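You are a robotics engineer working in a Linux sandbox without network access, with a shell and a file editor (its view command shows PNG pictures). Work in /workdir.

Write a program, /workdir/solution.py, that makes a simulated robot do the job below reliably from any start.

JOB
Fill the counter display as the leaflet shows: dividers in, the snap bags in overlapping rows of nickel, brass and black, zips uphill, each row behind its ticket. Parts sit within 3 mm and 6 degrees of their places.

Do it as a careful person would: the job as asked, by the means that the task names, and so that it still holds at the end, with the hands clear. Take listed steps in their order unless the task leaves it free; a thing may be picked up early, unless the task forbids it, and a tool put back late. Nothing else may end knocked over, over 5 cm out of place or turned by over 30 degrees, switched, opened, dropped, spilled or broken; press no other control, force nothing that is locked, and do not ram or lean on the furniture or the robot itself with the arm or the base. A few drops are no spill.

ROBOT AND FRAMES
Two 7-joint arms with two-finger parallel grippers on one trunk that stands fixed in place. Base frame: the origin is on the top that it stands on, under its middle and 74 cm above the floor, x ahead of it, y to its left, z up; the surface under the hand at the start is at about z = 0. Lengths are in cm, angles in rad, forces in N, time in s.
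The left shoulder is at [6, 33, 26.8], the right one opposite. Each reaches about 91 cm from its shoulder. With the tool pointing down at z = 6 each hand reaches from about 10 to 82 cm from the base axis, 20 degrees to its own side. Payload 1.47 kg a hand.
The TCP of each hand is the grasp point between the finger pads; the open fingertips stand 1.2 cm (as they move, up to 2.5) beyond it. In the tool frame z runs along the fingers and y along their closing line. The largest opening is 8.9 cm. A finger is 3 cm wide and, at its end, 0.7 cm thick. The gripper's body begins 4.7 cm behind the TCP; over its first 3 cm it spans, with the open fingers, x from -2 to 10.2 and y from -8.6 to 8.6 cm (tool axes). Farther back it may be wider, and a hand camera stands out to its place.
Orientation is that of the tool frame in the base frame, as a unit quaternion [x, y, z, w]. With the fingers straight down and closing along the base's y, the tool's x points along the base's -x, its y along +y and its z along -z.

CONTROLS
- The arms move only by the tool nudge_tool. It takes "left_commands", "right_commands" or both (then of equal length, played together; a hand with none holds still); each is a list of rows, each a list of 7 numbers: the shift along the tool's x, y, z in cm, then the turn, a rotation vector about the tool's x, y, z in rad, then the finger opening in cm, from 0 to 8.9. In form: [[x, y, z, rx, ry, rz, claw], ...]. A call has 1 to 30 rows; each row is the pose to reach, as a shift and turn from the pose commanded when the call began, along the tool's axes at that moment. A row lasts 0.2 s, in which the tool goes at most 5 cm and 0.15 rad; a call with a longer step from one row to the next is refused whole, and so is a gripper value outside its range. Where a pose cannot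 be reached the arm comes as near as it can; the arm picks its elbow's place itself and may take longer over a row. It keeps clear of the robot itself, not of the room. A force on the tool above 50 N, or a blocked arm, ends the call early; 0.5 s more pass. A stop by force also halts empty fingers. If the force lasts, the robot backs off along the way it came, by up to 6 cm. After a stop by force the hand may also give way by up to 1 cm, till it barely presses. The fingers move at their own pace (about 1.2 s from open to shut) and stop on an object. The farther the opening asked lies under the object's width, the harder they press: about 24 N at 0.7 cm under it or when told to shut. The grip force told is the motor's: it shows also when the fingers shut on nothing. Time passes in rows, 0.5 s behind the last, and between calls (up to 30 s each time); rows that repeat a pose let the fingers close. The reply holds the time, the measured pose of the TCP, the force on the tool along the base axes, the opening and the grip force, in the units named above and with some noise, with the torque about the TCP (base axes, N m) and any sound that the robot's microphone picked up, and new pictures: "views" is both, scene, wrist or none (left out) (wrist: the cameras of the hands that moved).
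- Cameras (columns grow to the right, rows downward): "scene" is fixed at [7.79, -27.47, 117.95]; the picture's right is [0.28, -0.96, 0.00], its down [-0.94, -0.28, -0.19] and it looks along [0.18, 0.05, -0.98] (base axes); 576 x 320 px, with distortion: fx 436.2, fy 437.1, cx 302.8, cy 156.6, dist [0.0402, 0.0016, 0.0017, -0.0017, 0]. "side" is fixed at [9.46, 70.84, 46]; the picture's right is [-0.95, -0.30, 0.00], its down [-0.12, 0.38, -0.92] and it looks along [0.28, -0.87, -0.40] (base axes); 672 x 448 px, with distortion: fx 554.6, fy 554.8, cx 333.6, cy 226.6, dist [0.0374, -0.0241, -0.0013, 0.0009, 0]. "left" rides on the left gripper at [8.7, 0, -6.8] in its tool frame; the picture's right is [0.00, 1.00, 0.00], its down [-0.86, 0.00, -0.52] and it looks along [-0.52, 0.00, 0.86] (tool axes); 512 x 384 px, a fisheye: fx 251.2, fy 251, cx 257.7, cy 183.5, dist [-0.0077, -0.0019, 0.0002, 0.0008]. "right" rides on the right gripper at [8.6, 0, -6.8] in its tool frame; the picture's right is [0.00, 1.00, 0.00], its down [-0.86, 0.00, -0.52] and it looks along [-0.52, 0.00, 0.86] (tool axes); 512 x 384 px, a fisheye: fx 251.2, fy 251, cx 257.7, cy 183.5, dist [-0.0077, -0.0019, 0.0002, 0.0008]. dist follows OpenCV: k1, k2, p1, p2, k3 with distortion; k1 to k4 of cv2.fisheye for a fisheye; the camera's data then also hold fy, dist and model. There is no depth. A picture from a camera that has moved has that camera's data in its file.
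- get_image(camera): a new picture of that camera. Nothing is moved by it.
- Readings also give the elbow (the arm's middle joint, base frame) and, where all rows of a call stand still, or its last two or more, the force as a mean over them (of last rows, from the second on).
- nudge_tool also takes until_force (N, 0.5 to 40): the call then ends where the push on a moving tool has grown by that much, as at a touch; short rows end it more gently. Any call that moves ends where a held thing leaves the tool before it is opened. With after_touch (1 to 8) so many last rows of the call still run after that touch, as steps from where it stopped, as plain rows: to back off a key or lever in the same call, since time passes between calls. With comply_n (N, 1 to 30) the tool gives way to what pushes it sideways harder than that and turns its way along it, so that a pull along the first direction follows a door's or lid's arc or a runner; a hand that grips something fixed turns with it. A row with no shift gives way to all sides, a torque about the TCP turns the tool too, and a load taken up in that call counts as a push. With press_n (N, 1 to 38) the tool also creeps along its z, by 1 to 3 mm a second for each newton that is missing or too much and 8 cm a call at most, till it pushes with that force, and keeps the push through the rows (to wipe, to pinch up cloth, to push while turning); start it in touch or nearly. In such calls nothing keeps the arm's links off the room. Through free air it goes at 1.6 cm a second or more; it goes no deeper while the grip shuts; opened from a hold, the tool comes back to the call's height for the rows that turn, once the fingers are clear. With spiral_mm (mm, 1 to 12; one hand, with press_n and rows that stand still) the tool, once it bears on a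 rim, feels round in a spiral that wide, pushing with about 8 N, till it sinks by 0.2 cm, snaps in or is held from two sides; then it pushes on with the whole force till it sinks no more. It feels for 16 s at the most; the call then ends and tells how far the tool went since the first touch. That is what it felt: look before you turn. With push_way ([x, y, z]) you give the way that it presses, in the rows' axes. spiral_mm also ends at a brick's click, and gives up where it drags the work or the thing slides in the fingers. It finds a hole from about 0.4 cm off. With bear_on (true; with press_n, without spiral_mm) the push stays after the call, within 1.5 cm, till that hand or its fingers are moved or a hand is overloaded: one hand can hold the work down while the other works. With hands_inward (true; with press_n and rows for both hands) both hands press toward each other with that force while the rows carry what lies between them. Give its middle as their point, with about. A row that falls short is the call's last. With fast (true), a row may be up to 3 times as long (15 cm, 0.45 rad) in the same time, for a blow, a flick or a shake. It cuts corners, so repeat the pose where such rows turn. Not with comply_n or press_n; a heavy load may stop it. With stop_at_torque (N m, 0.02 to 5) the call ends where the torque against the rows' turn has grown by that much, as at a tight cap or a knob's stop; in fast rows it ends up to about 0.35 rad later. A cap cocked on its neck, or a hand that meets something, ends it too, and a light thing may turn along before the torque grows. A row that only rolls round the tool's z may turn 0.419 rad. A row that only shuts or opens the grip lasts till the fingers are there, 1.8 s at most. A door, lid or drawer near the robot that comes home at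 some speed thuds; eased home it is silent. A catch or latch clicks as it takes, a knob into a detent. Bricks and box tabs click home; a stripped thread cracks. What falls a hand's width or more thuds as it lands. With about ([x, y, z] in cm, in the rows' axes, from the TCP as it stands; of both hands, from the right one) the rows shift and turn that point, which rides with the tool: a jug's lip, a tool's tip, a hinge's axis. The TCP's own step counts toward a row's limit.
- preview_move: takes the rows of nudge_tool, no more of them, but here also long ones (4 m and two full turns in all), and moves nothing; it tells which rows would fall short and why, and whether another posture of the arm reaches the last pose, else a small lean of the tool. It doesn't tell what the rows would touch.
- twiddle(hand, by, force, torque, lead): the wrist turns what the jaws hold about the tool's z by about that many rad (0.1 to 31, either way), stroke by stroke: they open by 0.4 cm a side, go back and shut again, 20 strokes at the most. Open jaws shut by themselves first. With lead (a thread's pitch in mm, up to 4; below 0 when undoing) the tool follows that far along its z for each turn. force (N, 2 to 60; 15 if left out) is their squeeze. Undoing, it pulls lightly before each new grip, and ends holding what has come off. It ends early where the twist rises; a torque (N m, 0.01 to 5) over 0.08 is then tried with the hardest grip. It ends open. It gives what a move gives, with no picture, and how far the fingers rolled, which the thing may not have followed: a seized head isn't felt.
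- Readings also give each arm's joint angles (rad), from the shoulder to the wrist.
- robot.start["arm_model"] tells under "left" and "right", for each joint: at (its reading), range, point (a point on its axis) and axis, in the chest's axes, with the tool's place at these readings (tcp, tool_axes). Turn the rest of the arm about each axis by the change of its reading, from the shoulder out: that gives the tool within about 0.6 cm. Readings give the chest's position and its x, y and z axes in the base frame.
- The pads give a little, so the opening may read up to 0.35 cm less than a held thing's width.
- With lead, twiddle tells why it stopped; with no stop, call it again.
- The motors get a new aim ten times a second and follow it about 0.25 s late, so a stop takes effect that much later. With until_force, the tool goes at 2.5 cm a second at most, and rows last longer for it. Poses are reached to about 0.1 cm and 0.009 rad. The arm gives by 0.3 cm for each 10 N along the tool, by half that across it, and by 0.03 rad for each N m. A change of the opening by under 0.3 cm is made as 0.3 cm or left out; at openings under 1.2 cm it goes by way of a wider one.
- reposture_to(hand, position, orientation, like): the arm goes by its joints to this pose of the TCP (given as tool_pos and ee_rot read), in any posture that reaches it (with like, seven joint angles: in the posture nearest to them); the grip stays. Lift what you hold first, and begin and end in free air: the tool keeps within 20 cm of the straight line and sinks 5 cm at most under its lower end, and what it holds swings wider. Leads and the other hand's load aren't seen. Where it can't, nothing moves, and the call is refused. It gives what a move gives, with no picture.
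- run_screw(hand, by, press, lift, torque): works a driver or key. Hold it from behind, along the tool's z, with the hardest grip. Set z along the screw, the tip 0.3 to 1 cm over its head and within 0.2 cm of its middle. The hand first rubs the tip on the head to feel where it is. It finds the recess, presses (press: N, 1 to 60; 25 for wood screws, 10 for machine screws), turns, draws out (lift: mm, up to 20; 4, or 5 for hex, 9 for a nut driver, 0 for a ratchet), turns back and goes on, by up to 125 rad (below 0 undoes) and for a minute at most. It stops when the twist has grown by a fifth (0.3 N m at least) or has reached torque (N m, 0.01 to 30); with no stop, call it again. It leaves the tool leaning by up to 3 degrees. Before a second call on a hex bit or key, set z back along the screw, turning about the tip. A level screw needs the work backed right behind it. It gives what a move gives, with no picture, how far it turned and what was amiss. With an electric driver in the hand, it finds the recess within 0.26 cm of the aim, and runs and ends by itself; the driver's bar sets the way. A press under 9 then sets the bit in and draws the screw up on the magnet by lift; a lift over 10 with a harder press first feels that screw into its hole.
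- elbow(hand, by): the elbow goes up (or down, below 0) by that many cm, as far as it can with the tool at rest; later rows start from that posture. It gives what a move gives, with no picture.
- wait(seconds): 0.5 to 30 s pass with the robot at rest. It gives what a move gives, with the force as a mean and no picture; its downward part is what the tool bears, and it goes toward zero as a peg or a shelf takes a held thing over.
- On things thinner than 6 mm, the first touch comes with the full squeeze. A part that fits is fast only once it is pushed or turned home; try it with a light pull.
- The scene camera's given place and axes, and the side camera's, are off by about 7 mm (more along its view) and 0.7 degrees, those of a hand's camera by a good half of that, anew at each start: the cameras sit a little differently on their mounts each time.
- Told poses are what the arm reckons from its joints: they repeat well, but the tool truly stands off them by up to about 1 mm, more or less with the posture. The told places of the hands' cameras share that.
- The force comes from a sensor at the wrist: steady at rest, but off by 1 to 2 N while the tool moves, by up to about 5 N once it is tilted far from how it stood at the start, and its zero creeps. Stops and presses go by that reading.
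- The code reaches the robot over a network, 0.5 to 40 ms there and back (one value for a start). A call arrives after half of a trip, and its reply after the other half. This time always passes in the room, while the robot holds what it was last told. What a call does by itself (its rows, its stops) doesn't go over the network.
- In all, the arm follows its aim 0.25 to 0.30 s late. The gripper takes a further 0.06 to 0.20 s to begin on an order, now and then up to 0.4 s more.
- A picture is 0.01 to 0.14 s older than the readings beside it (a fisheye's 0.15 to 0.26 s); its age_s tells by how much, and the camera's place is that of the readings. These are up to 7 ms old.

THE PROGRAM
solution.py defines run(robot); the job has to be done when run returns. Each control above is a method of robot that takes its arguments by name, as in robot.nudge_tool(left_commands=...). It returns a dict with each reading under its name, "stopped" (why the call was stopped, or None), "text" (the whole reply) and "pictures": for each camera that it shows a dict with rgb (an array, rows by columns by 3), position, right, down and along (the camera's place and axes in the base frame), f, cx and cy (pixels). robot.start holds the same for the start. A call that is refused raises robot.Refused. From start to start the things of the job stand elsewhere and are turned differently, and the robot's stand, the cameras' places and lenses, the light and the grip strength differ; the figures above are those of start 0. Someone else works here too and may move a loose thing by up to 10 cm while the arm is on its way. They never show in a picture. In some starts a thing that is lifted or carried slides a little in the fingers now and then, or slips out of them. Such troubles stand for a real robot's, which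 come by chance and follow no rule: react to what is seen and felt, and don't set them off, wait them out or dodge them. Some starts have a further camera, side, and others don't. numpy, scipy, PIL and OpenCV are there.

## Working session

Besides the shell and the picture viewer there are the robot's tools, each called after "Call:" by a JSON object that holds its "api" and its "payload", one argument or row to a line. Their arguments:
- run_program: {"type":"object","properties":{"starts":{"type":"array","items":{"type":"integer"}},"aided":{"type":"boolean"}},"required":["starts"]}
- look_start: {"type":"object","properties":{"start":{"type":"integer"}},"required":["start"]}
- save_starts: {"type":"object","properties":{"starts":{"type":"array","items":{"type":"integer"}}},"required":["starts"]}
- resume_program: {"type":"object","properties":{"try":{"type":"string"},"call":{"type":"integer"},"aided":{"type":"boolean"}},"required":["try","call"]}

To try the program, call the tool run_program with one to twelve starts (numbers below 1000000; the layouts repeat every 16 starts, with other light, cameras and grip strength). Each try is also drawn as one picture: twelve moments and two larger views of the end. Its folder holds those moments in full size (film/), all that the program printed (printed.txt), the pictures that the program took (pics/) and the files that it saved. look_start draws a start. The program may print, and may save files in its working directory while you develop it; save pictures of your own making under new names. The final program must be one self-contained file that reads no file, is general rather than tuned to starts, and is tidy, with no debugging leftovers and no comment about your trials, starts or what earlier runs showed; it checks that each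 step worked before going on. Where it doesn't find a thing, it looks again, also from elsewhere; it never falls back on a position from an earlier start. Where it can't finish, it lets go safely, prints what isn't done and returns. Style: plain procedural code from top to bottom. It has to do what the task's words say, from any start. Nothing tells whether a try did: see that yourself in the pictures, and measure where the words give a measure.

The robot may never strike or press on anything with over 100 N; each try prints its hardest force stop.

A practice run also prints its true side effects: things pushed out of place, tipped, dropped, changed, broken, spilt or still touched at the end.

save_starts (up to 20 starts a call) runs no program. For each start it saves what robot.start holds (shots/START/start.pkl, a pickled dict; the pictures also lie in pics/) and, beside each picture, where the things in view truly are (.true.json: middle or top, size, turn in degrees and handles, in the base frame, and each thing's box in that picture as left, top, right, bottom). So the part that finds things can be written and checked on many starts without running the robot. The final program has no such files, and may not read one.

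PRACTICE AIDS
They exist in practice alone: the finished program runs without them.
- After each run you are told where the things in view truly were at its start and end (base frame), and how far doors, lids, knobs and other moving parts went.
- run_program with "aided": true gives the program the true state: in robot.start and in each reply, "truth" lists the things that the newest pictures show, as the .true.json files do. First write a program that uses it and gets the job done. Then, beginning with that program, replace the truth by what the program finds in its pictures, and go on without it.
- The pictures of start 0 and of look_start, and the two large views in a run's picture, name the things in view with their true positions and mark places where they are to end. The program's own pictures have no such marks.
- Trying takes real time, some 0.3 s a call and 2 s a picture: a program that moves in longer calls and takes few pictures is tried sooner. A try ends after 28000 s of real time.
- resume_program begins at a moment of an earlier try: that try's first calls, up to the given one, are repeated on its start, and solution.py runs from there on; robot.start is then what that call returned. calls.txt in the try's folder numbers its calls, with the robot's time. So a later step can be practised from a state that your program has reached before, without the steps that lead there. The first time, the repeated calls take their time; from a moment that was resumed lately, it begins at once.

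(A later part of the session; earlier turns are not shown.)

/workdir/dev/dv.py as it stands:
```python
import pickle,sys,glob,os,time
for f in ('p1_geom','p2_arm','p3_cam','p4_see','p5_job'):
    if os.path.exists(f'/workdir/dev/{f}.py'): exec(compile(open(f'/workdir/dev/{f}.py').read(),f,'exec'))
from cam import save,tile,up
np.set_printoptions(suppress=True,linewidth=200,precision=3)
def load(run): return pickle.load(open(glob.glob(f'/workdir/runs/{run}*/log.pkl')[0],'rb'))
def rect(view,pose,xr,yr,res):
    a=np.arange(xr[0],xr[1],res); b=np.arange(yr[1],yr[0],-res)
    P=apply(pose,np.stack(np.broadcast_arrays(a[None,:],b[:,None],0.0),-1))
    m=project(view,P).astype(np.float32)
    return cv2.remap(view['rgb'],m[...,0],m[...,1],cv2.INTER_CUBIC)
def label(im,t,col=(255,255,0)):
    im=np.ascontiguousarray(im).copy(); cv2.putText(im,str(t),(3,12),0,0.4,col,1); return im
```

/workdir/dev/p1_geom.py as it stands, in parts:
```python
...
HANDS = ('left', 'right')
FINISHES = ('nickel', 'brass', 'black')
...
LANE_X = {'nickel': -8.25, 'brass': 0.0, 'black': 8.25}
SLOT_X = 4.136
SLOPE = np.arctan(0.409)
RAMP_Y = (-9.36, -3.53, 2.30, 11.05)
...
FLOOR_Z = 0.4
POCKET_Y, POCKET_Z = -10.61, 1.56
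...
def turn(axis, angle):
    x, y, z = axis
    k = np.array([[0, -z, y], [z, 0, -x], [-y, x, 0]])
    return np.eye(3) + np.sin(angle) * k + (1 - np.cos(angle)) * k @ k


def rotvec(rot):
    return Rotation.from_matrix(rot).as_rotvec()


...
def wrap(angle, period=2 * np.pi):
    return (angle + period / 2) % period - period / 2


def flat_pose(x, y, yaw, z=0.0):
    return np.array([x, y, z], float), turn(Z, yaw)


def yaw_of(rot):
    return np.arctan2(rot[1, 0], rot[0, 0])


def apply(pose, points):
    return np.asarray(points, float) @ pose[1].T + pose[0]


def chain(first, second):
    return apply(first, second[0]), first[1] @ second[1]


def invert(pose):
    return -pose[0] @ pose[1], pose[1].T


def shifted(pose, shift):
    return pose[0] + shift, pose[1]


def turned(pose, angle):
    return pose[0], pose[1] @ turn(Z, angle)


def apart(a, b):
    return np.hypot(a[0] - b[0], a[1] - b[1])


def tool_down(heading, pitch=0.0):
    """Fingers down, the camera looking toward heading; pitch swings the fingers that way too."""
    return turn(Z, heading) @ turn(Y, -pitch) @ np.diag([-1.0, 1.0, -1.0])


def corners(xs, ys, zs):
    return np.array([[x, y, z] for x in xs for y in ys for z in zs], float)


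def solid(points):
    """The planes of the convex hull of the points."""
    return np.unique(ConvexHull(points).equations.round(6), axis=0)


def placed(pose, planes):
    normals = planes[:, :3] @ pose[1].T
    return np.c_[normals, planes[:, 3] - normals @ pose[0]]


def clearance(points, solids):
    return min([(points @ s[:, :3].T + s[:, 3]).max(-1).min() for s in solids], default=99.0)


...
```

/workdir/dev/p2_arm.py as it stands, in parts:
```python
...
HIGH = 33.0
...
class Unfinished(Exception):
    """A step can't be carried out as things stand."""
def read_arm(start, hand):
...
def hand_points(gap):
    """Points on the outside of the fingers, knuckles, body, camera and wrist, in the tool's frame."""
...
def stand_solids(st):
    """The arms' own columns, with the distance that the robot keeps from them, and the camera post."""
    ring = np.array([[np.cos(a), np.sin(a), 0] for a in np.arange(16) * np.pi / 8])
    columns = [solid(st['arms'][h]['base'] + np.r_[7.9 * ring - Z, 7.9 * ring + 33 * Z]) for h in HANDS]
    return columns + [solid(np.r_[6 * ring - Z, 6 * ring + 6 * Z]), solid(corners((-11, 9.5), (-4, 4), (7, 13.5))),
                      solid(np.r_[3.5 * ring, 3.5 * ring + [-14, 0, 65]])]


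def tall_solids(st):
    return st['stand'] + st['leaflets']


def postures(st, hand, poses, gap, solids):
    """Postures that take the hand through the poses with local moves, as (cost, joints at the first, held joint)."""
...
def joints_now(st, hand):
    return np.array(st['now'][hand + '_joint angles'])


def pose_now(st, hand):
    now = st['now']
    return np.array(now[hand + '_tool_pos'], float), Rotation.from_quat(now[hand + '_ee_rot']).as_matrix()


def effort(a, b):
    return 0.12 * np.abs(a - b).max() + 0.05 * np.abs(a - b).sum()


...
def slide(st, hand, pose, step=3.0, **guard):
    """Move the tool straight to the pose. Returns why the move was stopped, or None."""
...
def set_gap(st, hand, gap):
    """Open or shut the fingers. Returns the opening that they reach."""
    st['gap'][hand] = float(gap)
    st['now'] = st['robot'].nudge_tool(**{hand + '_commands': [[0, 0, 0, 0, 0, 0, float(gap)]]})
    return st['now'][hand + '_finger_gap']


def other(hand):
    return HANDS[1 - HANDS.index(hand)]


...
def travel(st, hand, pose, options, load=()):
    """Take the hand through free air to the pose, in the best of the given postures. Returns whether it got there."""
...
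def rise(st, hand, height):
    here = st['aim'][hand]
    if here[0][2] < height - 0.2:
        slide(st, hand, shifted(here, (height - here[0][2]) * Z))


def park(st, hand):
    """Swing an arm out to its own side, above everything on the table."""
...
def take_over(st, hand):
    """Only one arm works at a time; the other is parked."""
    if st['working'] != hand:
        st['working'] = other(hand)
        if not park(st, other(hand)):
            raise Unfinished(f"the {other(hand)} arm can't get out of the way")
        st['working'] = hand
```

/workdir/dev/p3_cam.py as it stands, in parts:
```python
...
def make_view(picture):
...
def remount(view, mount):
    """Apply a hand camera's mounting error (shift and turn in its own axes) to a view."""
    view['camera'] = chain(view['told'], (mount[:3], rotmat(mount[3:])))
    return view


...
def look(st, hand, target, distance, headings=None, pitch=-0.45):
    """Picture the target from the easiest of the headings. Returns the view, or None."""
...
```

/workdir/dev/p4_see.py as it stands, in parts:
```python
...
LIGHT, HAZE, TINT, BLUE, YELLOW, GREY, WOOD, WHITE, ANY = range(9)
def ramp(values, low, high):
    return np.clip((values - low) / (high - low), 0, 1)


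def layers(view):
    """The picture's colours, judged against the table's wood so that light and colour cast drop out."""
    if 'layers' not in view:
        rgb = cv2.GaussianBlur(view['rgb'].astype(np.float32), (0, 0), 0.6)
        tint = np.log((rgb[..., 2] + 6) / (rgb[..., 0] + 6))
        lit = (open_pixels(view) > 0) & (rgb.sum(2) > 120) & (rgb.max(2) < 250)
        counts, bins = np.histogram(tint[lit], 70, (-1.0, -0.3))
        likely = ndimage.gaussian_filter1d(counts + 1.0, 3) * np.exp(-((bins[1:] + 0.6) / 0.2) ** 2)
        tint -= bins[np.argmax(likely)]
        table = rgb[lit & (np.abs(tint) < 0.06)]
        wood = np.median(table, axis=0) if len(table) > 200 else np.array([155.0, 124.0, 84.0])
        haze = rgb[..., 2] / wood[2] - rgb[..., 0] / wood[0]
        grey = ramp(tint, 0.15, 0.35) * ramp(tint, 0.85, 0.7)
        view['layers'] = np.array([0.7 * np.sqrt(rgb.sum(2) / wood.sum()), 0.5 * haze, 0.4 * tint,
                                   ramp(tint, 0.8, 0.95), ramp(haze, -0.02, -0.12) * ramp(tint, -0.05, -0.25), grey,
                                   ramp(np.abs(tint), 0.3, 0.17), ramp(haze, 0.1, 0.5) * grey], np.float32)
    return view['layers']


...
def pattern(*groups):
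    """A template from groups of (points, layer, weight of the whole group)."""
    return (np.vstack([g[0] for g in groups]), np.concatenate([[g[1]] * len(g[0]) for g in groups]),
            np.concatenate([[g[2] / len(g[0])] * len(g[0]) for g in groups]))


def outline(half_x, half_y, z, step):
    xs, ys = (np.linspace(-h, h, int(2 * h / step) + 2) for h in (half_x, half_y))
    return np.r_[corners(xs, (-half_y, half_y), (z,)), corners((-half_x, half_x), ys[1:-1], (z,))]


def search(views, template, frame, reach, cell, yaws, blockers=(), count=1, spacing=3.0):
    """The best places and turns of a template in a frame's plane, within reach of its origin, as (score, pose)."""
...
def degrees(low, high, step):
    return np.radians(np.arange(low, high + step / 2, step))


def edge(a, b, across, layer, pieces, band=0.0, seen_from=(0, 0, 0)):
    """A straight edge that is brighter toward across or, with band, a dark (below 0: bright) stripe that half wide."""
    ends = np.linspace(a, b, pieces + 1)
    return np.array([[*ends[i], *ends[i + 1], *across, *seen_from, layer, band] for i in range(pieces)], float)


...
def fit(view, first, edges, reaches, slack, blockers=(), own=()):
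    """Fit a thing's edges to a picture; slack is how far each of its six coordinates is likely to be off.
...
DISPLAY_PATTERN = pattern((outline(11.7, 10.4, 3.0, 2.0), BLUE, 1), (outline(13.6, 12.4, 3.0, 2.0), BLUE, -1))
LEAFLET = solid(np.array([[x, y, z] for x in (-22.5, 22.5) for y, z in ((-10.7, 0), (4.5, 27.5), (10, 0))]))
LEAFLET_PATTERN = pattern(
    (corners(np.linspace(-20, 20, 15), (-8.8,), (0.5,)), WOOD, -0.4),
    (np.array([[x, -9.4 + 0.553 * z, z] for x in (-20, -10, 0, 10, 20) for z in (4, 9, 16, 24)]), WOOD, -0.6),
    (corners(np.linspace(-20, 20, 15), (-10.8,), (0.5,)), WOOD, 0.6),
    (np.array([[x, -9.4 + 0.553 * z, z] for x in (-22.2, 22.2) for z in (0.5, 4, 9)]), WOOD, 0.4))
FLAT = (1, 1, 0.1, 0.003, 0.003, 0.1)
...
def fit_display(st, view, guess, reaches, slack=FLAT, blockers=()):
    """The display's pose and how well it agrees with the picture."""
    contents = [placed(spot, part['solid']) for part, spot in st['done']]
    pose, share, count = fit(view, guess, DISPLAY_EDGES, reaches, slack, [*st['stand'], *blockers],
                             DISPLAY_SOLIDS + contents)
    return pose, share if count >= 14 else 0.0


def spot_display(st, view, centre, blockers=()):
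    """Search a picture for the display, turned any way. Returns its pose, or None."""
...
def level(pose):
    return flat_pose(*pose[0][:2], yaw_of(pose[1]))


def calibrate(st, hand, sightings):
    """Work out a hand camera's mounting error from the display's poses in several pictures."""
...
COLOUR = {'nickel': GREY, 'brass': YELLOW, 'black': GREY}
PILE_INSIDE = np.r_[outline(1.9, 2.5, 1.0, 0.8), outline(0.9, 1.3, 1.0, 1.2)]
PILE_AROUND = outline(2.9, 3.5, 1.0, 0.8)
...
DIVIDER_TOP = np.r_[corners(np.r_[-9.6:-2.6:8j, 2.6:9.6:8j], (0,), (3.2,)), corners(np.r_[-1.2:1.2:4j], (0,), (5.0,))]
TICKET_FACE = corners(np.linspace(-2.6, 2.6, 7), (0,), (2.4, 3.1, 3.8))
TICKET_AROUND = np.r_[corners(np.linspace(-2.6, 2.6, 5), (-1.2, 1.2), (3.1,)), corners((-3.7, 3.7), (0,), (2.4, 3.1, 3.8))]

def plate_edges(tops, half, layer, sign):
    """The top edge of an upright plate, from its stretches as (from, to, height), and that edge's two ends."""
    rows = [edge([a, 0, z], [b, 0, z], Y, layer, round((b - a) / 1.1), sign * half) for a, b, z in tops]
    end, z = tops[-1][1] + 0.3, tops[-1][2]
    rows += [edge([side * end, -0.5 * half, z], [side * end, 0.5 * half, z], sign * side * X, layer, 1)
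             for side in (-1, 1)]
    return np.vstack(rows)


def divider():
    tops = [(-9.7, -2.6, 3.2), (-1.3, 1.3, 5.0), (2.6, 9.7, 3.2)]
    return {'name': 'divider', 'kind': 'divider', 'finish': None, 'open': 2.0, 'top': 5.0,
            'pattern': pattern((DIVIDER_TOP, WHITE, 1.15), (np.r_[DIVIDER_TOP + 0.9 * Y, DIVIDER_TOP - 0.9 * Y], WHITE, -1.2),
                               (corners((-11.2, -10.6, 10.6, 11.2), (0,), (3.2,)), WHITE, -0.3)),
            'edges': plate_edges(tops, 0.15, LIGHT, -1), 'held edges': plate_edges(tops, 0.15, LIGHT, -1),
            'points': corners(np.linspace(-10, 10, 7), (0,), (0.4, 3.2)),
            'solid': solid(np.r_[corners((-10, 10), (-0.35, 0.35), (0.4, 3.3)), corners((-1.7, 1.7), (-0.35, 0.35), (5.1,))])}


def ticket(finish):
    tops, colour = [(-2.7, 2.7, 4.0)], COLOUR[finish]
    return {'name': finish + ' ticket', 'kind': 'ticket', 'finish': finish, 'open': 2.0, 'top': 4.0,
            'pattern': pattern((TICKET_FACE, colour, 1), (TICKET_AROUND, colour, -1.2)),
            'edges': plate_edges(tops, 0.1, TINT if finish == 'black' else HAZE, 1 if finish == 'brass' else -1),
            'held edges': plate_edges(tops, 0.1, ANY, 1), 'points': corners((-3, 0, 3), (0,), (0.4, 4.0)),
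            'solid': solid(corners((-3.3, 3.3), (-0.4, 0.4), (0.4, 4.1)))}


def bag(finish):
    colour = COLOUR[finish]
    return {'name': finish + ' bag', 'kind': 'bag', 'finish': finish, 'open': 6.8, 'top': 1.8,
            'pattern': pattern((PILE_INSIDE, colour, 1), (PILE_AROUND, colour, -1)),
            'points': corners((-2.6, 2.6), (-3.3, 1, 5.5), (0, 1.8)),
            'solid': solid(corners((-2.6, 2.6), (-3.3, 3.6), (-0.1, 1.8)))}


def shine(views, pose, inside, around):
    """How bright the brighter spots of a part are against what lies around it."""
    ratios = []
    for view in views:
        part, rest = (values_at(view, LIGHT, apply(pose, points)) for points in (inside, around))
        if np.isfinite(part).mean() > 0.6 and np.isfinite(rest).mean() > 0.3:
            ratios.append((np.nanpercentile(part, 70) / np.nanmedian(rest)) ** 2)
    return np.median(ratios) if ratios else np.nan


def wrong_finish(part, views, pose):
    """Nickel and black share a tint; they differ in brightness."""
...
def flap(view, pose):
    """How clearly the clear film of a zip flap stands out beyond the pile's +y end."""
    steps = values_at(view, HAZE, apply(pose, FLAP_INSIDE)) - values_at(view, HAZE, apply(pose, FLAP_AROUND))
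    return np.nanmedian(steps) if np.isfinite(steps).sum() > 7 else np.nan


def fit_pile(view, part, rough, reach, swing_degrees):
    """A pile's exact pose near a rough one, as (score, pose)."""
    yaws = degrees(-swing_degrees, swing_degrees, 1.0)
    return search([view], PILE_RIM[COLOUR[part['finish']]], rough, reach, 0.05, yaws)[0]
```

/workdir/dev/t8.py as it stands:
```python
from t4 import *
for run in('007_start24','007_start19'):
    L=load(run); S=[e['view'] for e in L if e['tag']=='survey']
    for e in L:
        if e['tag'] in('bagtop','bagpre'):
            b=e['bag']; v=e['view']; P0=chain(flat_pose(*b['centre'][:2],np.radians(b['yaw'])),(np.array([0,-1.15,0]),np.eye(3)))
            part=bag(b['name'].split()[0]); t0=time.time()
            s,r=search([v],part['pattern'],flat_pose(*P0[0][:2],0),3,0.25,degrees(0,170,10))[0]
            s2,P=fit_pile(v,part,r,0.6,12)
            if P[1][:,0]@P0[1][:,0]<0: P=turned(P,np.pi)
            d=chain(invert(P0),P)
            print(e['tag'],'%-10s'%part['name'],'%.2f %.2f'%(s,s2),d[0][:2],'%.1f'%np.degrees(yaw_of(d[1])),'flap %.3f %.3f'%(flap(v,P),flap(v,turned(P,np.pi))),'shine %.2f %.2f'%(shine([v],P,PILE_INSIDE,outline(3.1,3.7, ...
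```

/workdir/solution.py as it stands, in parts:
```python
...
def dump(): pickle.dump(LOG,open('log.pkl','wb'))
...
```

```bash
cd /workdir/dev; python3 - <<'EOF'
s=open('p4_see.py').read()
s=s.replace("""        view['layers'] = np.array([0.7 * np.sqrt(rgb.sum(2) / wood.sum()), 0.5 * haze, 0.4 * tint,
                                   ramp(tint, 0.8, 0.95), ramp(haze, -0.02, -0.12) * ramp(tint, -0.05, -0.25), grey,
                                   ramp(np.abs(tint), 0.3, 0.17), ramp(haze, 0.1, 0.5) * grey], np.float32)""",
"""        yellow = ndimage.grey_closing(ramp(haze, -0.02, -0.12) * ramp(tint, -0.05, -0.25), 5)
        view['layers'] = np.array([0.7 * np.sqrt(rgb.sum(2) / wood.sum()), 0.5 * haze, 0.4 * tint,
                                   ramp(tint, 0.8, 0.95), yellow, grey, ramp(np.abs(tint), 0.3, 0.17),
                                   ramp(haze, 0.1, 0.5) * grey], np.float32)""")
a=s.index("def plate_edges"); b=s.index("def shine")
s=s[:a]+'''def plate_edges(tops, half, layer, sign):
    """The top edge of an upright plate, from its stretches as (from, to, height), and that edge's two ends."""
    rows = [edge([a, 0, z], [b, 0, z], Y, layer, round((b - a) / 1.1), sign * half) for a, b, z in tops]
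    end, z = tops[-1][1] + 0.3, tops[-1][2]
    rows += [edge([side * end, -half / 2, z], [side * end, half / 2, z], sign * side * X, layer, 1, 0, -5 * side * X)
             for side in (-1, 1)]
    return np.vstack(rows)


def grip_on(heading, pitch, tip, reach=2.35):
    """The tool's pose in a part's frame, from the lowest point of the fingertips."""
    rot = tool_down(heading, pitch)
    return np.array(tip, float) + 1.5 * abs(np.sin(pitch)) * Z - reach * rot[:, 2], rot


def divider():
    edges = plate_edges([(-9.7, -2.6, 3.2), (-1.3, 1.3, 5.0), (2.6, 9.7, 3.2)], 0.15, LIGHT, -1)
    beside = np.r_[DIVIDER_TOP + 0.9 * Y, DIVIDER_TOP - 0.9 * Y]
    return {'name': 'divider', 'kind': 'divider', 'finish': None, 'open': 2.0, 'shut': 0.0, 'width': 0.3, 'top': 5.0,
            'pattern': pattern((DIVIDER_TOP, WHITE, 1.15), (beside, WHITE, -1.2),
                               (corners((-11.2, -10.6, 10.6, 11.2), (0,), (3.2,)), WHITE, -0.3)),
            'yaws': degrees(0, 178, 2), 'edges': edges, 'held edges': edges, 'entry': 4.2,
            'grips': [(4 * abs(pitch), grip_on(heading, pitch, (0, 0, 3.45)))
                      for heading in (0, np.pi) for pitch in (0, -0.2, 0.2, -0.4)],
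            'points': corners(np.linspace(-10, 10, 7), (0,), (0.4, 3.2)),
            'solid': solid(np.r_[corners((-10, 10), (-0.35, 0.35), (0.4, 3.3)),
                                 corners((-1.7, 1.7), (-0.35, 0.35), (5.1,))])}


def ticket(finish):
    tops, colour = [(-2.7, 2.7, 4.0)], COLOUR[finish]
    ends = [edge([3 * side, 0, 0.7], [3 * side, 0, 3.7], Y, ANY, 3, 0.1, side * X) for side in (-1, 1)]
    feet = [edge([3 * side, -0.05, 0.4], [3 * side, 0.05, 0.4], X, ANY, 1, 0, side * X) for side in (-1, 1)]
    return {'name': finish + ' ticket', 'kind': 'ticket', 'finish': finish, 'open': 2.0, 'shut': 0.0, 'width': 0.2,
            'top': 4.0, 'pattern': pattern((TICKET_FACE, colour, 1), (TICKET_AROUND, colour, -1.2)),
            'yaws': degrees(0, 175, 5), 'entry': 1.2,
            'edges': plate_edges(tops, 0.1, TINT if finish == 'black' else HAZE, 1 if finish == 'brass' else -1),
            'held edges': np.vstack(ends + feet),
            'grips': [(3 * abs(pitch), grip_on(heading, pitch, (2.4 * np.cos(heading) * -pitch, 0, 2.8)))
                      for heading in (0, np.pi) for pitch in (0, -0.25, 0.25, -0.5, 0.5, -0.7)],
            'points': corners((-3, 0, 3), (0,), (0.4, 4.0)), 'solid': solid(corners((-3.3, 3.3), (-0.4, 0.4), (0.4, 4.1)))}


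def bag(finish):
    colour = COLOUR[finish]
    return {'name': finish + ' bag', 'kind': 'bag', 'finish': finish, 'open': 6.8, 'shut': 4.2, 'width': 4.75, 'top': 1.8,
            'pattern': pattern((PILE_INSIDE, colour, 1), (PILE_AROUND, colour, -1)), 'yaws': degrees(0, 170, 10),
            'grips': [(2 * abs(pitch), grip_on(heading, pitch, (0, 0, 0.22), 2.3))
                      for heading in (np.pi / 2, -np.pi / 2) for pitch in (0, -0.19, 0.19, -0.38)],
            'points': corners((-2.6, 2.6), (-3.3, 1, 5.5), (0, 1.8)),
            'solid': solid(corners((-2.6, 2.6), (-3.3, 3.6), (-0.1, 1.8)))}


'''+s[b:]
open('p4_see.py','w').write(s)
EOF
cat > p5_job.py <<'EOF'
# ---------------------------------------------------------------- looking around

SWEEP = ((0, 0), (4, 28), (4, -28), (-14, 36), (-14, -36), (18, -34), (18, 30), (-16, 0), (0, 52), (0, -52))
HOVER = 7.5


def look_any(st, target, distance, headings=None, pitch=-0.45):
    return (look(st, st['main'], target, distance, headings, pitch)
            or look(st, other(st['main']), target, distance, headings, pitch))


def sweep(st, distance, offsets=SWEEP):
    """Pictures of the table around the display, one after the other."""
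    for offset in offsets:
        view = look_any(st, st['display'][0] + [*offset, 0], distance)
        if view:
            yield view


def find_display(st):
    """Find the display roughly with the fixed camera, then exactly from above. Returns that view."""
    for attempt in range(3):
        scene = make_view(st['robot'].get_image(camera='scene')['pictures']['scene'])
        found = search([scene], DISPLAY_PATTERN, flat_pose(40, 0, 0), (40, 100), 0.7, degrees(0, 175, 5), (), 2, 15)
        places = [pose[0] for score, pose in found if score > 0.15]
        if attempt == 2:
            places += [np.array([32.0, y, 0]) for y in (0, -25, 25, -50, 50, -75, 75)]
        for place in places:
            st['main'] = min(HANDS, key=lambda h: apart(place, st['arms'][h]['base']))
            view = look(st, st['main'], place, 42)
            st['display'] = view and spot_display(st, view, place)
            if st['display']:
                return view
        take_over(st, HANDS[attempt % 2])
        park(st, HANDS[attempt % 2])
    raise Unfinished('the display is nowhere to be seen')


def survey(st):
    """Map the table from high up, then calibrate the working hand's camera on the display."""
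    for hand in HANDS:
        rise(st, hand, HIGH)
    first = find_display(st)
    sightings = [(first, st['display'])]
    st['display'] = level(st['display'])
    st['views'] = [first, *sweep(st, 44, SWEEP[1:3])]
    beyond = flat_pose(65, st['display'][0][1], 0)
    for score, rough in search(st['views'], LEAFLET_PATTERN, beyond, (25, 90), 0.7, degrees(-150, -30, 3), (), 2, 35):
        note('leaflet %.2f' % score, rough[0], np.degrees(yaw_of(rough[1])))  #dbg
        if score > 0.55:
            exact = search(st['views'], LEAFLET_PATTERN, rough, 2, 0.25, degrees(-4, 4, 1))[0][1]
            st['leaflets'].append(placed(exact, LEAFLET))
    st['surveyed'] = True
    for quarter in range(4):
        headings = yaw_of(st['display'][1]) + quarter * np.pi / 2 + np.array([-0.4, 0.4])
        view = look(st, st['main'], st['display'][0] + 2 * Z, 25, headings, -0.1)
        pose = view and spot_display(st, view, st['display'][0])
        if pose:
            st['views'].append(view)
            sightings.append((view, pose))
    newest = sightings[-1][1]
    calibrate(st, st['main'], [s for s in sightings if apart(s[1][0], newest[0]) < 1.5])
    note('calibrated', len(sightings), st['mount'][st['main']], st['display'][0], np.degrees(yaw_of(st['display'][1])))  #dbg
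    for view in st['views']:
        remount(view, st['mount'][view['hand']])


def is_loose(st, pose):
    """Whether a place lies on the open table."""
    local = apply(invert(st['display']), pose[0])
    return (abs(local[0]) > 13 or abs(local[1]) > 12) and clearance(pose[0][None] + Z, tall_solids(st)) > 0.3


def candidates(st, part, views, centre, reach, cell):
    found = search(views, part['pattern'], flat_pose(*centre[:2], 0), reach, cell, part['yaws'], tall_solids(st), 14)
    return [(score, pose) for score, pose in found if score > 0.42 and is_loose(st, pose)]


def guesses(st, part):
    """Likely places of a part: from the pictures at hand first, then from new ones."""
    for view in [None, *SWEEP]:
        views = st['views'] if view is None else list(sweep(st, 34, [view]))
        if not views:
            continue
        centre, reach = (st['display'][0], (36, 60)) if view is None else (views[0]['camera'][0], 26)
        found = candidates(st, part, views, centre, reach, 0.2)
        found = [(score - 0.3 * wrong_finish(part, views, pose), pose) for score, pose in found
                 if view or all(clearance(pose[0][None] + Z, [gone]) > 0.8 for gone in st['emptied'])]
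        note('guesses', part['name'], view, ['%.2f (%.0f,%.0f)' % (s, *p[0][:2]) for s, p in found])  #dbg
        for score, pose in sorted(found, key=lambda f: -f[0])[:3]:
            if score > 0.42:
                yield pose


def refine(st, part, view, rough, reach):
    """A standing or lying part's exact pose near a rough one, or None if it isn't there."""
    if part['kind'] == 'bag':
        score, pose = fit_pile(view, part, rough, reach, 12)
        note('  pile %.2f' % score, pose[0], truth_error(part, pose))  #dbg
        return pose if score > 0.3 else None
    score, rough = search([view], part['pattern'], rough, reach, 0.1, degrees(-6, 6, 1))[0]
    pose, share, count = fit(view, rough, part['edges'], (6, 4, 2), (0.5, 0.5, 0.03, 0.002, 0.002, 0.05))
    note('  plate %.2f %.2f %d' % (score, share, count), pose[0], truth_error(part, pose))  #dbg
    return level(pose) if score > 0.4 and share > 0.6 and count >= 3 else None


def inspect(st, part, guess):
    """Look closely at a likely place. Returns the part's pose, with a bag's zip toward +y, or None."""
    axis = yaw_of(guess[1]) + (np.pi / 2 if part['kind'] == 'bag' else 0)
    distance, slants = (18, (0, 0.8, -0.8)) if part['kind'] == 'bag' else (21, (0.35, -0.35))
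    headings = [axis + half + slant for half in (0, np.pi) for slant in slants]
    for _ in range(3):
        view = look_any(st, guess[0] + Z, distance, headings) or look_any(st, guess[0] + Z, distance + 7)
        if view is None:
            return None
        found = candidates(st, part, [view], guess[0], 13, 0.2)
        found = sorted((apart(pose[0], guess[0]) / 40 - score, k) for k, (score, pose) in enumerate(found)
                       if not wrong_finish(part, [view], pose)), found
        pose = next(filter(None, (refine(st, part, view, found[1][k][1], 0.6) for _, k in found[0][:3])), None)
        if pose is None or part['kind'] != 'bag':
            return pose
        ahead, behind = flap(view, pose), flap(view, turned(pose, np.pi))
        note('  flap %.3f %.3f shine %.2f' % (ahead, behind, shine([view], pose, PILE_INSIDE, outline(3.1, 3.7, 1.0, 0.8))))  #dbg
        if max(ahead, behind) > 0.012 and max(ahead, behind) > 2.5 * min(ahead, behind):
            return pose if ahead > behind else turned(pose, np.pi)
        used = np.arctan2(-view['tool'][1][1, 0], -view['tool'][1][0, 0])
        guess, headings = pose, [h for h in headings if abs(wrap(h - used)) > 0.1]
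    return None


def track_display(st, view, blockers=()):
    """Bring the display's pose up to date from a picture. Returns whether the picture showed it."""
    pose, share = fit_display(st, view, st['display'], (7, 4, 2), FLAT, blockers)
    if share < 0.65:
        pose = spot_display(st, view, st['display'][0], blockers)
    note('  display %.2f' % share, pose and pose[0], pose and np.degrees(rotvec(pose[1])))  #dbg
    if pose:
        st['display'] = pose
    return pose is not None


# ---------------------------------------------------------------- picking and placing

def camera_height(pose):
    return apply(pose, [10.2, 0, -5.9])[2]


def reach_for(st, hand, pose, gap, floor):
    """Postures in which the hand can come straight down to the pose."""
    if camera_height(pose) < floor:
        return []
    return postures(st, hand, [shifted(pose, HOVER * Z), pose], gap, tall_solids(st))


def choose(st, part, source, targets, hand, grips):
    """The easiest (cost, grip, postures at the source, target) that takes a part from its place to a target."""
    best = None
    for penalty, grip in sorted(grips, key=lambda g: g[0]):
        if best and penalty > best[0]:
            break
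        picks = reach_for(st, hand, chain(source, grip), part['open'], 6.2 if part['kind'] == 'bag' else 5.3)
        for extra, target in targets if picks else []:
            puts = reach_for(st, hand, chain(chain(st['display'], target), grip), part['width'] + 0.7, 5.3)
            for pick, put in ((a, b) for a in picks for b in puts):
                cost = penalty + extra + pick[0] + put[0] + effort(pick[1], put[1])
                if best is None or cost < best[0]:
                    best = cost, grip, [pick] + [(p[0] + 1, *p[1:]) for p in picks if p is not pick], target
    return best


def check_hold(st, part, view, hold):
    """The part's pose in the hand as the picture shows it, or None if it is gone."""
    expected = chain(view['tool'], hold)
    if part['kind'] == 'bag':
        if abs(view['gap'] - part['width']) > 0.4:
            return None
        score, pose = fit_pile(view, part, expected, (0.1, 1.5), 0)
        shift = apply(invert(expected), pose[0])
        note('  held %.2f' % score, shift, view['gap'])  #dbg
        return chain(hold, (shift * Y, np.eye(3))) if score > 0.15 else hold
    pose, share, count = fit(view, expected, part['held edges'], (9, 5, 3), (0.3, 0.2, 0.03, 0.003, 0.003, 0.02))
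    note('  held %.2f %d' % (share, count), chain(invert(expected), pose)[0], np.degrees(rotvec(chain(invert(expected), pose)[1])), view['gap'])  #dbg
    return chain(invert(view['tool']), pose) if share > 0.6 and count >= 2 else None


def pick(st, part, hand, source, grip, options):
    """Grasp and lift a part. Returns its pose in the hand, or None."""
    set_gap(st, hand, part['open'])
    if not travel(st, hand, shifted(chain(source, grip), HOVER * Z), options):
        return None
    source = refine(st, part, snap(st, hand), source, 1.0)
    if source is None:
        return None
    at = chain(source, grip)
    above = shifted(at, 2.3 * Z)
    if slide(st, hand, above, until_force=8) or slide(st, hand, at, 0.5, until_force=5):
        rise(st, hand, at[0][2] + HOVER)
        return None
    gap = set_gap(st, hand, part['shut'])
    note('  gripped', gap, st['now'][hand + '_grip_force'], st['now'][hand + '_contact_force'])  #dbg
    if abs(gap - part['width']) > 0.4:
        set_gap(st, hand, part['open'])
        rise(st, hand, at[0][2] + HOVER)
        return None
    st['emptied'].append(placed(source, part['solid']))
    st['load'] = hand
    slide(st, hand, shifted(at, 2 * Z), 0.5)
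    slide(st, hand, shifted(at, (HOVER + 0.5) * Z))
    return check_hold(st, part, snap(st, hand), invert(grip))


def hover_over(st, part, hand, hold, target, height):
    """Picture the display and the held part together and set the part above its target. Returns the new hold."""
    view = snap(st, hand)
    hold = check_hold(st, part, view, hold)
    if hold is None or not track_display(st, view, [placed(chain(view['tool'], hold), part['solid'])]):
        return None
    goal = shifted(chain(chain(st['display'], target), invert(hold)), height * Z)
    note('  correct', chain(invert(st['aim'][hand]), goal)[0], np.degrees(rotvec(chain(invert(st['aim'][hand]), goal)[1])))  #dbg
    slide(st, hand, goal, 1.5)
    return hold


def lay_bag(st, part, hand, hold, target):
    hold = hover_over(st, part, hand, hold, target, 4.5)
    if hold is None:
        return False
    at = chain(chain(st['display'], target), invert(hold))
    stopped = slide(st, hand, at, 0.5, until_force=4)
    note('  laid', stopped and stopped[:40], st['aim'][hand][0][2] - at[0][2], st['now'][hand + '_contact_force'])  #dbg
    if st['aim'][hand][0][2] - at[0][2] > 0.8:
        return False
    set_gap(st, hand, part['width'] + 0.65)
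    note('  opened', st['now'][hand + '_contact_force'])  #dbg
    return True


def insert(st, part, hand, hold, target):
    for _ in range(3):
        hold = hold and hover_over(st, part, hand, hold, target, part['entry'] + 0.4)
    if hold is None:
        return False
    at = chain(chain(st['display'], target), invert(hold))
    lowest = apply(at, hand_points(part['width']))[:, 2].min()
    at = shifted(at, max(0.0, 3.45 - lowest) * Z)
    for shift in [(0, 0), (0, 0.07), (0, -0.07), (0.15, 0), (-0.15, 0), (0, 0.14), (0, -0.14)]:
        goal = shifted(at, chain(st['display'], target)[1] @ [*shift, 0])
        slide(st, hand, shifted(goal, (st['aim'][hand][0][2] - goal[0][2]) * Z), 0.5)
        stopped = slide(st, hand, goal, 0.2, until_force=3)
        short = st['aim'][hand][0][2] - goal[0][2]
        note('  insert', shift, stopped and stopped[:40], 'short %.2f' % short, st['now'][hand + '_contact_force'], st['now'][hand + '_torque'])  #dbg
        if short < 0.3:
            set_gap(st, hand, 1.4)
            return True
        slide(st, hand, shifted(st['aim'][hand], 0.35 * Z), 0.5)
    return False


def deliver(st, part, hand, hold, target):
    at = chain(chain(st['display'], target), invert(hold))
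    options = reach_for(st, hand, at, part['width'] + 0.7, 0)
    if not travel(st, hand, shifted(at, HOVER * Z), options, [apply(hold, part['points'])]):
        return False
    if not (lay_bag if part['kind'] == 'bag' else insert)(st, part, hand, hold, target):
        return False
    st['load'] = None
    slide(st, hand, shifted(st['aim'][hand], 2.5 * Z), 0.8)
    rise(st, hand, at[0][2] + HOVER + 1)
    return True


def misfit(st, part, view, spot):
    """How far a part sits from its spot in the display: sideways, lengthways and turned."""
    expected = chain(st['display'], spot)
    if part['kind'] == 'bag':
        score, pose = fit_pile(view, part, expected, 1.2, 14)
    else:
        pose, score, _ = fit(view, expected, part['edges'], (6, 4, 2), (0.3, 0.3, 0.3, 0.01, 0.02, 0.03))
    shift, rot = chain(invert(expected), pose)
    note('  misfit %.2f' % score, shift, np.degrees(rotvec(rot)), 'TRUE', truth_in_display(part, spot))  #dbg
    return score, shift, rot


def fill(st, part, spots, lead=0.0):
    """Fetch a part and put it on one of the spots, given as (cost, pose in the display's frame)."""
    targets = [(cost, chain(spot, (lead * Y, np.eye(3)))) for cost, spot in spots]
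    for guess in guesses(st, part):
        for _ in range(3):
            set_gap(st, st['main'], 6.8)
            source = inspect(st, part, guess)
            if source is None:
                break
            if part['kind'] == 'ticket' and source[1][:, 1] @ source[0] < 0:
                source = turned(source, np.pi)
            guess, hand = source, st['main']
            plan = choose(st, part, source, targets, hand, part['grips'])
            note(part['name'], 'at', source[0], 'plan', plan and (round(plan[0], 2), plan[1][1][:, 2], plan[2][0][1]), 't', st['now']['time_s'])  #dbg
            if plan is None:
                break
            _, grip, options, target = plan
            hold = pick(st, part, hand, source, grip, options)
            if hold is None:
                if st['load']:
                    raise Unfinished('lost at the lift')
                continue
            if not deliver(st, part, hand, hold, target):
                raise Unfinished('not delivered')
            spot = chain(target, (-lead * Y, np.eye(3)))
            st['done'].append((part, spot))
            view = snap(st, hand)
            track_display(st, view)
            misfit(st, part, view, spot)
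            return
    raise Unfinished(f"no {part['name']} can be found and reached")


def bag_spot(finish, tier):
    rot = turn(X, SLOPE)
    return np.array([LANE_X[finish], RAMP_Y[tier], FLOOR_Z]) + rot @ [0, 3.95, 0.12], rot


def begin(robot):
    start = robot.start
    st = {'robot': robot, 'now': start, 'arms': {h: read_arm(start, h) for h in HANDS}, 'leaflets': [], 'done': [],
          'emptied': [], 'surveyed': False, 'working': None, 'load': None, 'gap': dict.fromkeys(HANDS, 8.9),
          'mount': {h: np.zeros(6) for h in HANDS}}
    st['aim'] = {h: pose_now(st, h) for h in HANDS}
    st['lens'] = {h: chain(invert(st['aim'][h]), make_view(start['pictures'][h])['told']) for h in HANDS}
    st['stand'] = stand_solids(st)
    return st


def run(robot):
    st = begin(robot)
    watch(st)  #dbg
    try:
        survey(st)
        for _ in range(2):
            free = [x for x in (-SLOT_X, SLOT_X) if all(abs(spot[0][0] - x) > 1 for _, spot in st['done'])]
            fill(st, divider(), [(0, flat_pose(x, 0.88, yaw)) for x in free for yaw in (np.pi / 2, -np.pi / 2)])
        for tier in (2, 1, 0):
            for finish in FINISHES:
                fill(st, bag(finish), [(0, bag_spot(finish, tier))], 0.45)
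        for finish in FINISHES:
            fill(st, ticket(finish), [(4 * half, flat_pose(LANE_X[finish], POCKET_Y, half * np.pi)) for half in (0, 1)])
        park(st, st['working'])
    except Unfinished as reason:
        print('Not finished:', reason)
    finally:  #dbg
        finish_log(st)  #dbg
EOF
cat > dbg.py <<'EOF'


import pickle, time
np.set_printoptions(suppress=True, linewidth=220, precision=2, floatmode='fixed')
LOG = []; TR = {'last': [], 'all': {}, 'st': None}; OUT = []
def note(*a):
    st = TR['st']
    OUT.append('[%d|%.0f] ' % (len(LOG) - 1, st['now']['time_s'] if st else 0) + ' '.join(str(x) for x in a))
    open('notes.txt', 'a').write(OUT[-1] + '\n')
def truth_pose(t):
    return flat_pose(*t['centre'][:2], np.radians(t['yaw']), t['centre'][2])
def _match(part):
    key = {'divider': 'row divider', 'bag': '%s snap bag' % part['finish'], 'ticket': '%s ticket' % part['finish']}[part['kind']]
    return [t for t in TR['last'] if t['name'] == key]
def truth_error(part, pose):
    T = _match(part)
    if not T: return ''
    t = min(T, key=lambda t: apart(t['centre'], pose[0])); P = truth_pose(t)
    if part['kind'] == 'divider': P = turned(P, np.pi / 2)
    d = chain(invert(P), pose)
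    return 'err %s %.1f' % (d[0][:2], np.degrees(wrap(yaw_of(d[1]), np.pi)))
def truth_in_display(part, spot):
    T = _match(part); D = [t for t in TR['last'] if t['name'] == 'counter display']
    if not T or not D: return ''
    D = level(truth_pose(D[0]))
    if abs(wrap(yaw_of(D[1]) - yaw_of(TR['st']['display'][1]))) < 0.02: D = flat_pose(*D[0][:2], yaw_of(TR['st']['display'][1]))
    t = min(T, key=lambda t: apart(apply(invert(D), t['centre']), spot[0])); d = chain(invert(D), truth_pose(t))
    return '%s yaw %.0f tilt %s' % (d[0], np.degrees(yaw_of(d[1])), t['tilt'])
def watch(st):
    TR['st'] = st; robot = st['robot']; TR['t0'] = time.time()
    def wrapm(name):
        f = getattr(robot, name)
        def g(**k):
            try: r = f(**k)
            except robot.Refused as e:
                note('REFUSED', name, str(e)[:60], joints_now(st, k['hand']) if 'hand' in k else '', np.array(k.get('like', [])), np.array(k.get('position', []))); raise
            if r.get('stopped') and 'as was asked' not in r['stopped']: note('STOP', name, r['stopped'][:200])
            for l in r.get('text', '').split('\n'):
                if ('short' in l and name != 'preview_move') or 'sound' in l.lower() or 'hear' in l.lower(): note('TEXT', l[:200])
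            if name == 'get_image' and 'truth' in r: TR['last'] = r['truth']
            return r
        setattr(robot, name, g)
    for n in ('nudge_tool', 'reposture_to', 'get_image', 'wait', 'preview_move'): wrapm(n)
_snap = snap
def snap(st, hand):
    v = _snap(st, hand)
    LOG.append(dict(view={k: x for k, x in v.items()}, truth=TR['last'], told_tool=pose_now(st, hand), t=st['now']['time_s'], joints=joints_now(st, hand), display=st.get('display')))
    return v
def finish_log(st):
    keep = {k: v for k, v in st.items() if k not in ('robot', 'now', 'views')}
    pickle.dump(LOG, open('log.pkl', 'wb')); pickle.dump(keep, open('st.pkl', 'wb'))
    print('real %.0f s, %d pictures, %d done' % (time.time() - TR['t0'], len(LOG), len(st['done'])))
EOF
cat > build.sh <<'EOF'
#!/bin/bash
cd /workdir/dev
if [ "$1" = final ]; then cat p1_geom.py p2_arm.py p3_cam.py p4_see.py p5_job.py | grep -v '#dbg$' > ../solution.py
else cat p1_geom.py p2_arm.py p3_cam.py p4_see.py p5_job.py dbg.py $2 > ../solution.py; fi
python3 -c "import ast;src=open('/workdir/solution.py').read();exec(compile(src,'s','exec'),{})" && wc -l ../solution.py
EOF
chmod +x build.sh; sed -i 's/^from cam import/def note(*a): print(*a)\ndef truth_error(*a): return ""\ntruth_in_display=truth_error\nfrom cam import/' dv.py; ./build.sh dev; python3 t8.py | grep brass
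```

```text
1248 ../solution.py
bagtop brass bag  0.62 0.35 [0.355 0.248] -0.0 flap 0.105 -0.001 shine 1.05 1.05 0.06s
bagtop brass bag  0.86 0.53 [0.212 0.323] 2.0 flap 0.055 0.002 shine 0.98 1.02 0.06s
bagpre brass bag  0.77 0.44 [0.266 0.321] -0.0 flap 0.034 0.006 shine 0.86 1.00 0.06s
bagtop brass bag  0.75 0.56 [-0.181  0.358] 3.0 flap 0.099 0.003 shine 0.95 1.06 0.06s
bagtop brass bag  0.91 0.69 [-0.247  0.485] 1.0 flap 0.064 -0.008 shine 0.83 1.00 0.05s
bagpre brass bag  0.88 0.66 [-0.243  0.625] 1.0 flap 0.061 0.014 shine 0.79 1.04 0.05s
bagtop brass bag  0.93 0.68 [-0.208  0.554] 3.0 flap 0.055 0.005 shine 1.05 1.02 0.05s
bagpre brass bag  0.89 0.61 [-0.251  0.613] 1.0 flap 0.036 0.001 shine 0.94 1.01 0.05s
```

Call:
{"api": "run_program", "payload": {
  "starts": [9],
  "aided": true
}}

```text
start 9: the program ran to its end; ended at 84 s after 72 calls; force stops 0; side effects: cd divider0 is still touched; picture: runs/011_start9/film.png
truly, at the start (base frame, cm): counter display middle [33.8, -19.4, 2.3], turned -88.0 degrees; nickel snap bag middle [11.8, -4.8, 0.9], turned -49.0 degrees; nickel snap bag middle [49.4, 8.8, 0.9], turned -73.0 degrees; nickel snap bag middle [20.6, -57.8, 0.9], turned -113.0 degrees; brass snap bag middle [15.1, 17.6, 0.9], turned -49.0 degrees; brass snap bag middle [35.6, 4.7, 0.9], turned -67.0 degrees; brass snap bag middle [23.1, -39.5, 0.9], turned -99.0 degrees; black snap bag middle [19.9, 5.5, 0.9], turned -103.0 degrees; black snap bag middle [43.0, 18.4, 0.9], turned -89.0 degrees; black snap bag middle [17.5, -48.1, 0.9], turned -101.0 degrees; row divider middle [40.9, -45.8, 2.7], turned 4.0 degrees; row divider middle [44.5, -45.5, 2.7], turned 4.0 degrees; nickel ticket middle [34.0,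 -55.1, 2.2], turned -86.0 degrees; brass ticket middle [33.1, -39.6, 2.2], turned -86.0 degrees; black ticket middle [33.5, -47.3, 2.2], turned -86.0 degrees; counter display leaflet middle [60.5, -28.1, 13.3], turned -87.0 degrees
truly, at the end (base frame, cm): counter display middle [34.0, -19.3, 2.3], turned -89.0 degrees; nickel snap bag middle [11.8, -4.8, 0.9], turned -49.0 degrees; nickel snap bag middle [49.4, 8.8, 0.9], turned -73.0 degrees; nickel snap bag middle [20.6, -57.8, 0.9], turned -113.0 degrees; brass snap bag middle [15.1, 17.6, 0.9], turned -49.0 degrees; brass snap bag middle [35.6, 4.7, 0.9], turned -67.0 degrees; brass snap bag middle [23.1, -39.5, 0.9], turned -99.0 degrees; black snap bag middle [19.9, 5.5, 0.9], turned -103.0 degrees; black snap bag middle [43.0, 18.4, 0.9], turned -89.0 degrees; black snap bag middle [17.5, -48.1, 0.9], turned -101.0 degrees; row divider middle [35.0, -15.1, 6.1], turned 91.0 degrees; row divider middle [44.4, -45.6, 2.7], turned 4.0 degrees; nickel ticket middle [34.0, -55.1, 2.2], turned -86.0 degrees; brass ticket middle [33.1, -39.6, 2.2], turned -86.0 degrees; black ticket middle [33.5, -47.3, 2.2], turned -86.0 degrees; counter display leaflet middle [60.5, -28.1, 13.3], turned -87.0 degrees
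Not finished: not delivered
real 165 s, 13 pictures, 0 done
```

```bash
cd /workdir; cat runs/011_start9/notes.txt | cut -c1-220
```

```text
[2|19] leaflet 0.90 [ 60.10 -27.45   0.00] -87.0
[2|19] leaflet 0.64 [ 57.30 -84.85   0.00] -93.0
[6|38] calibrated 5 [-0.18 -0.37  0.59  0.00 -0.00 -0.00] [ 33.81 -19.40   0.00] -87.65950897626995
[6|38] guesses divider None ['0.95 (41,-46)', '0.87 (44,-46)', '0.65 (41,-49)', '0.55 (41,-43)', '0.50 (41,-54)']
[7|44]   plate 1.15 0.94 15 [ 40.97 -45.98   0.01] err [-0.18 -0.06] 0.2
[7|44] divider at [ 40.97 -45.98   0.00] plan (np.float64(0.39), array([ 0.00,  0.00, -1.00]), array([-0.36, -0.18,  0.00,  2.53,  0.00,  0.79,  1.14])) t 43.5
[8|48]   plate 1.11 1.00 16 [ 40.88 -45.88   0.01] err [-0.08  0.03] -0.0
[8|54]   gripped 0.29 24.8 [0.0, 0.0, 0.1]
[9|57]   held 1.00 7 [ 0.15  0.03 -0.00] [-0.00  0.00  0.11] 0.29
[10|60]   held 1.00 7 [-0.00  0.01  0.00] [-0.00 -0.00  0.02] 0.29
[10|60]   display 1.00 [ 33.85 -19.41   0.07] [  0.16   0.04 -87.54]
[10|60]   correct [0.02 0.02 2.82] [ 0.12  0.08 -0.10]
[11|62]   held 1.00 7 [-0.12  0.02  0.00] [-0.00 -0.00  0.09] 0.29
[11|62]   display 1.00 [ 34.01 -19.39  -0.03] [  0.09   0.34 -87.62]
[11|62]   correct [ 0.07 -0.01  0.09] [ 0.16 -0.23  0.17]
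[12|64]   held 1.00 7 [-0.03  0.03  0.00] [-0.00 -0.00  0.10] 0.32
[12|64]   display 1.00 [ 34.03 -19.36   0.01] [ -0.23   0.14 -88.25]
[12|64]   correct [ 0.05 -0.08 -0.01] [-0.34 -0.08  0.73]
[12|66]   insert (0, 0) stopped in row 3 (right hand): the force short 4.45 [-0.2, 0.1, 0.1] [-0.01, -0.03, 0.01]
[12|70]   insert (0, 0.07) stopped in row 5 (right hand): the force short 4.36 [-0.3, 0.3, 0.1] [-0.04, -0.04, 0.01]
[12|72]   insert (0, -0.07) stopped in row 4 (right hand): the force short 4.36 [-0.3, 0.2, 0.4] [-0.03, -0.05, 0.0]
[12|75]   insert (0.15, 0) stopped in row 5 (right hand): the force short 4.14 [-1.1, 0.1, -0.2] [-0.02, 0.02, 0.01]
[12|78]   insert (-0.15, 0) stopped in row 3 (right hand): the force short 4.36 [-0.5, -0.1, 0.7] [0.02, -0.14, 0.02]
[12|81]   insert (0, 0.14) stopped in row 4 (right hand): the force short 4.26 [-0.6, -0.1, 0.1] [0.01, -0.05, 0.01]
[12|83]   insert (0, -0.14) stopped in row 4 (right hand): the force short 4.25 [-0.7, 0.0, 0.9] [0.0, -0.12, 0.01]
```

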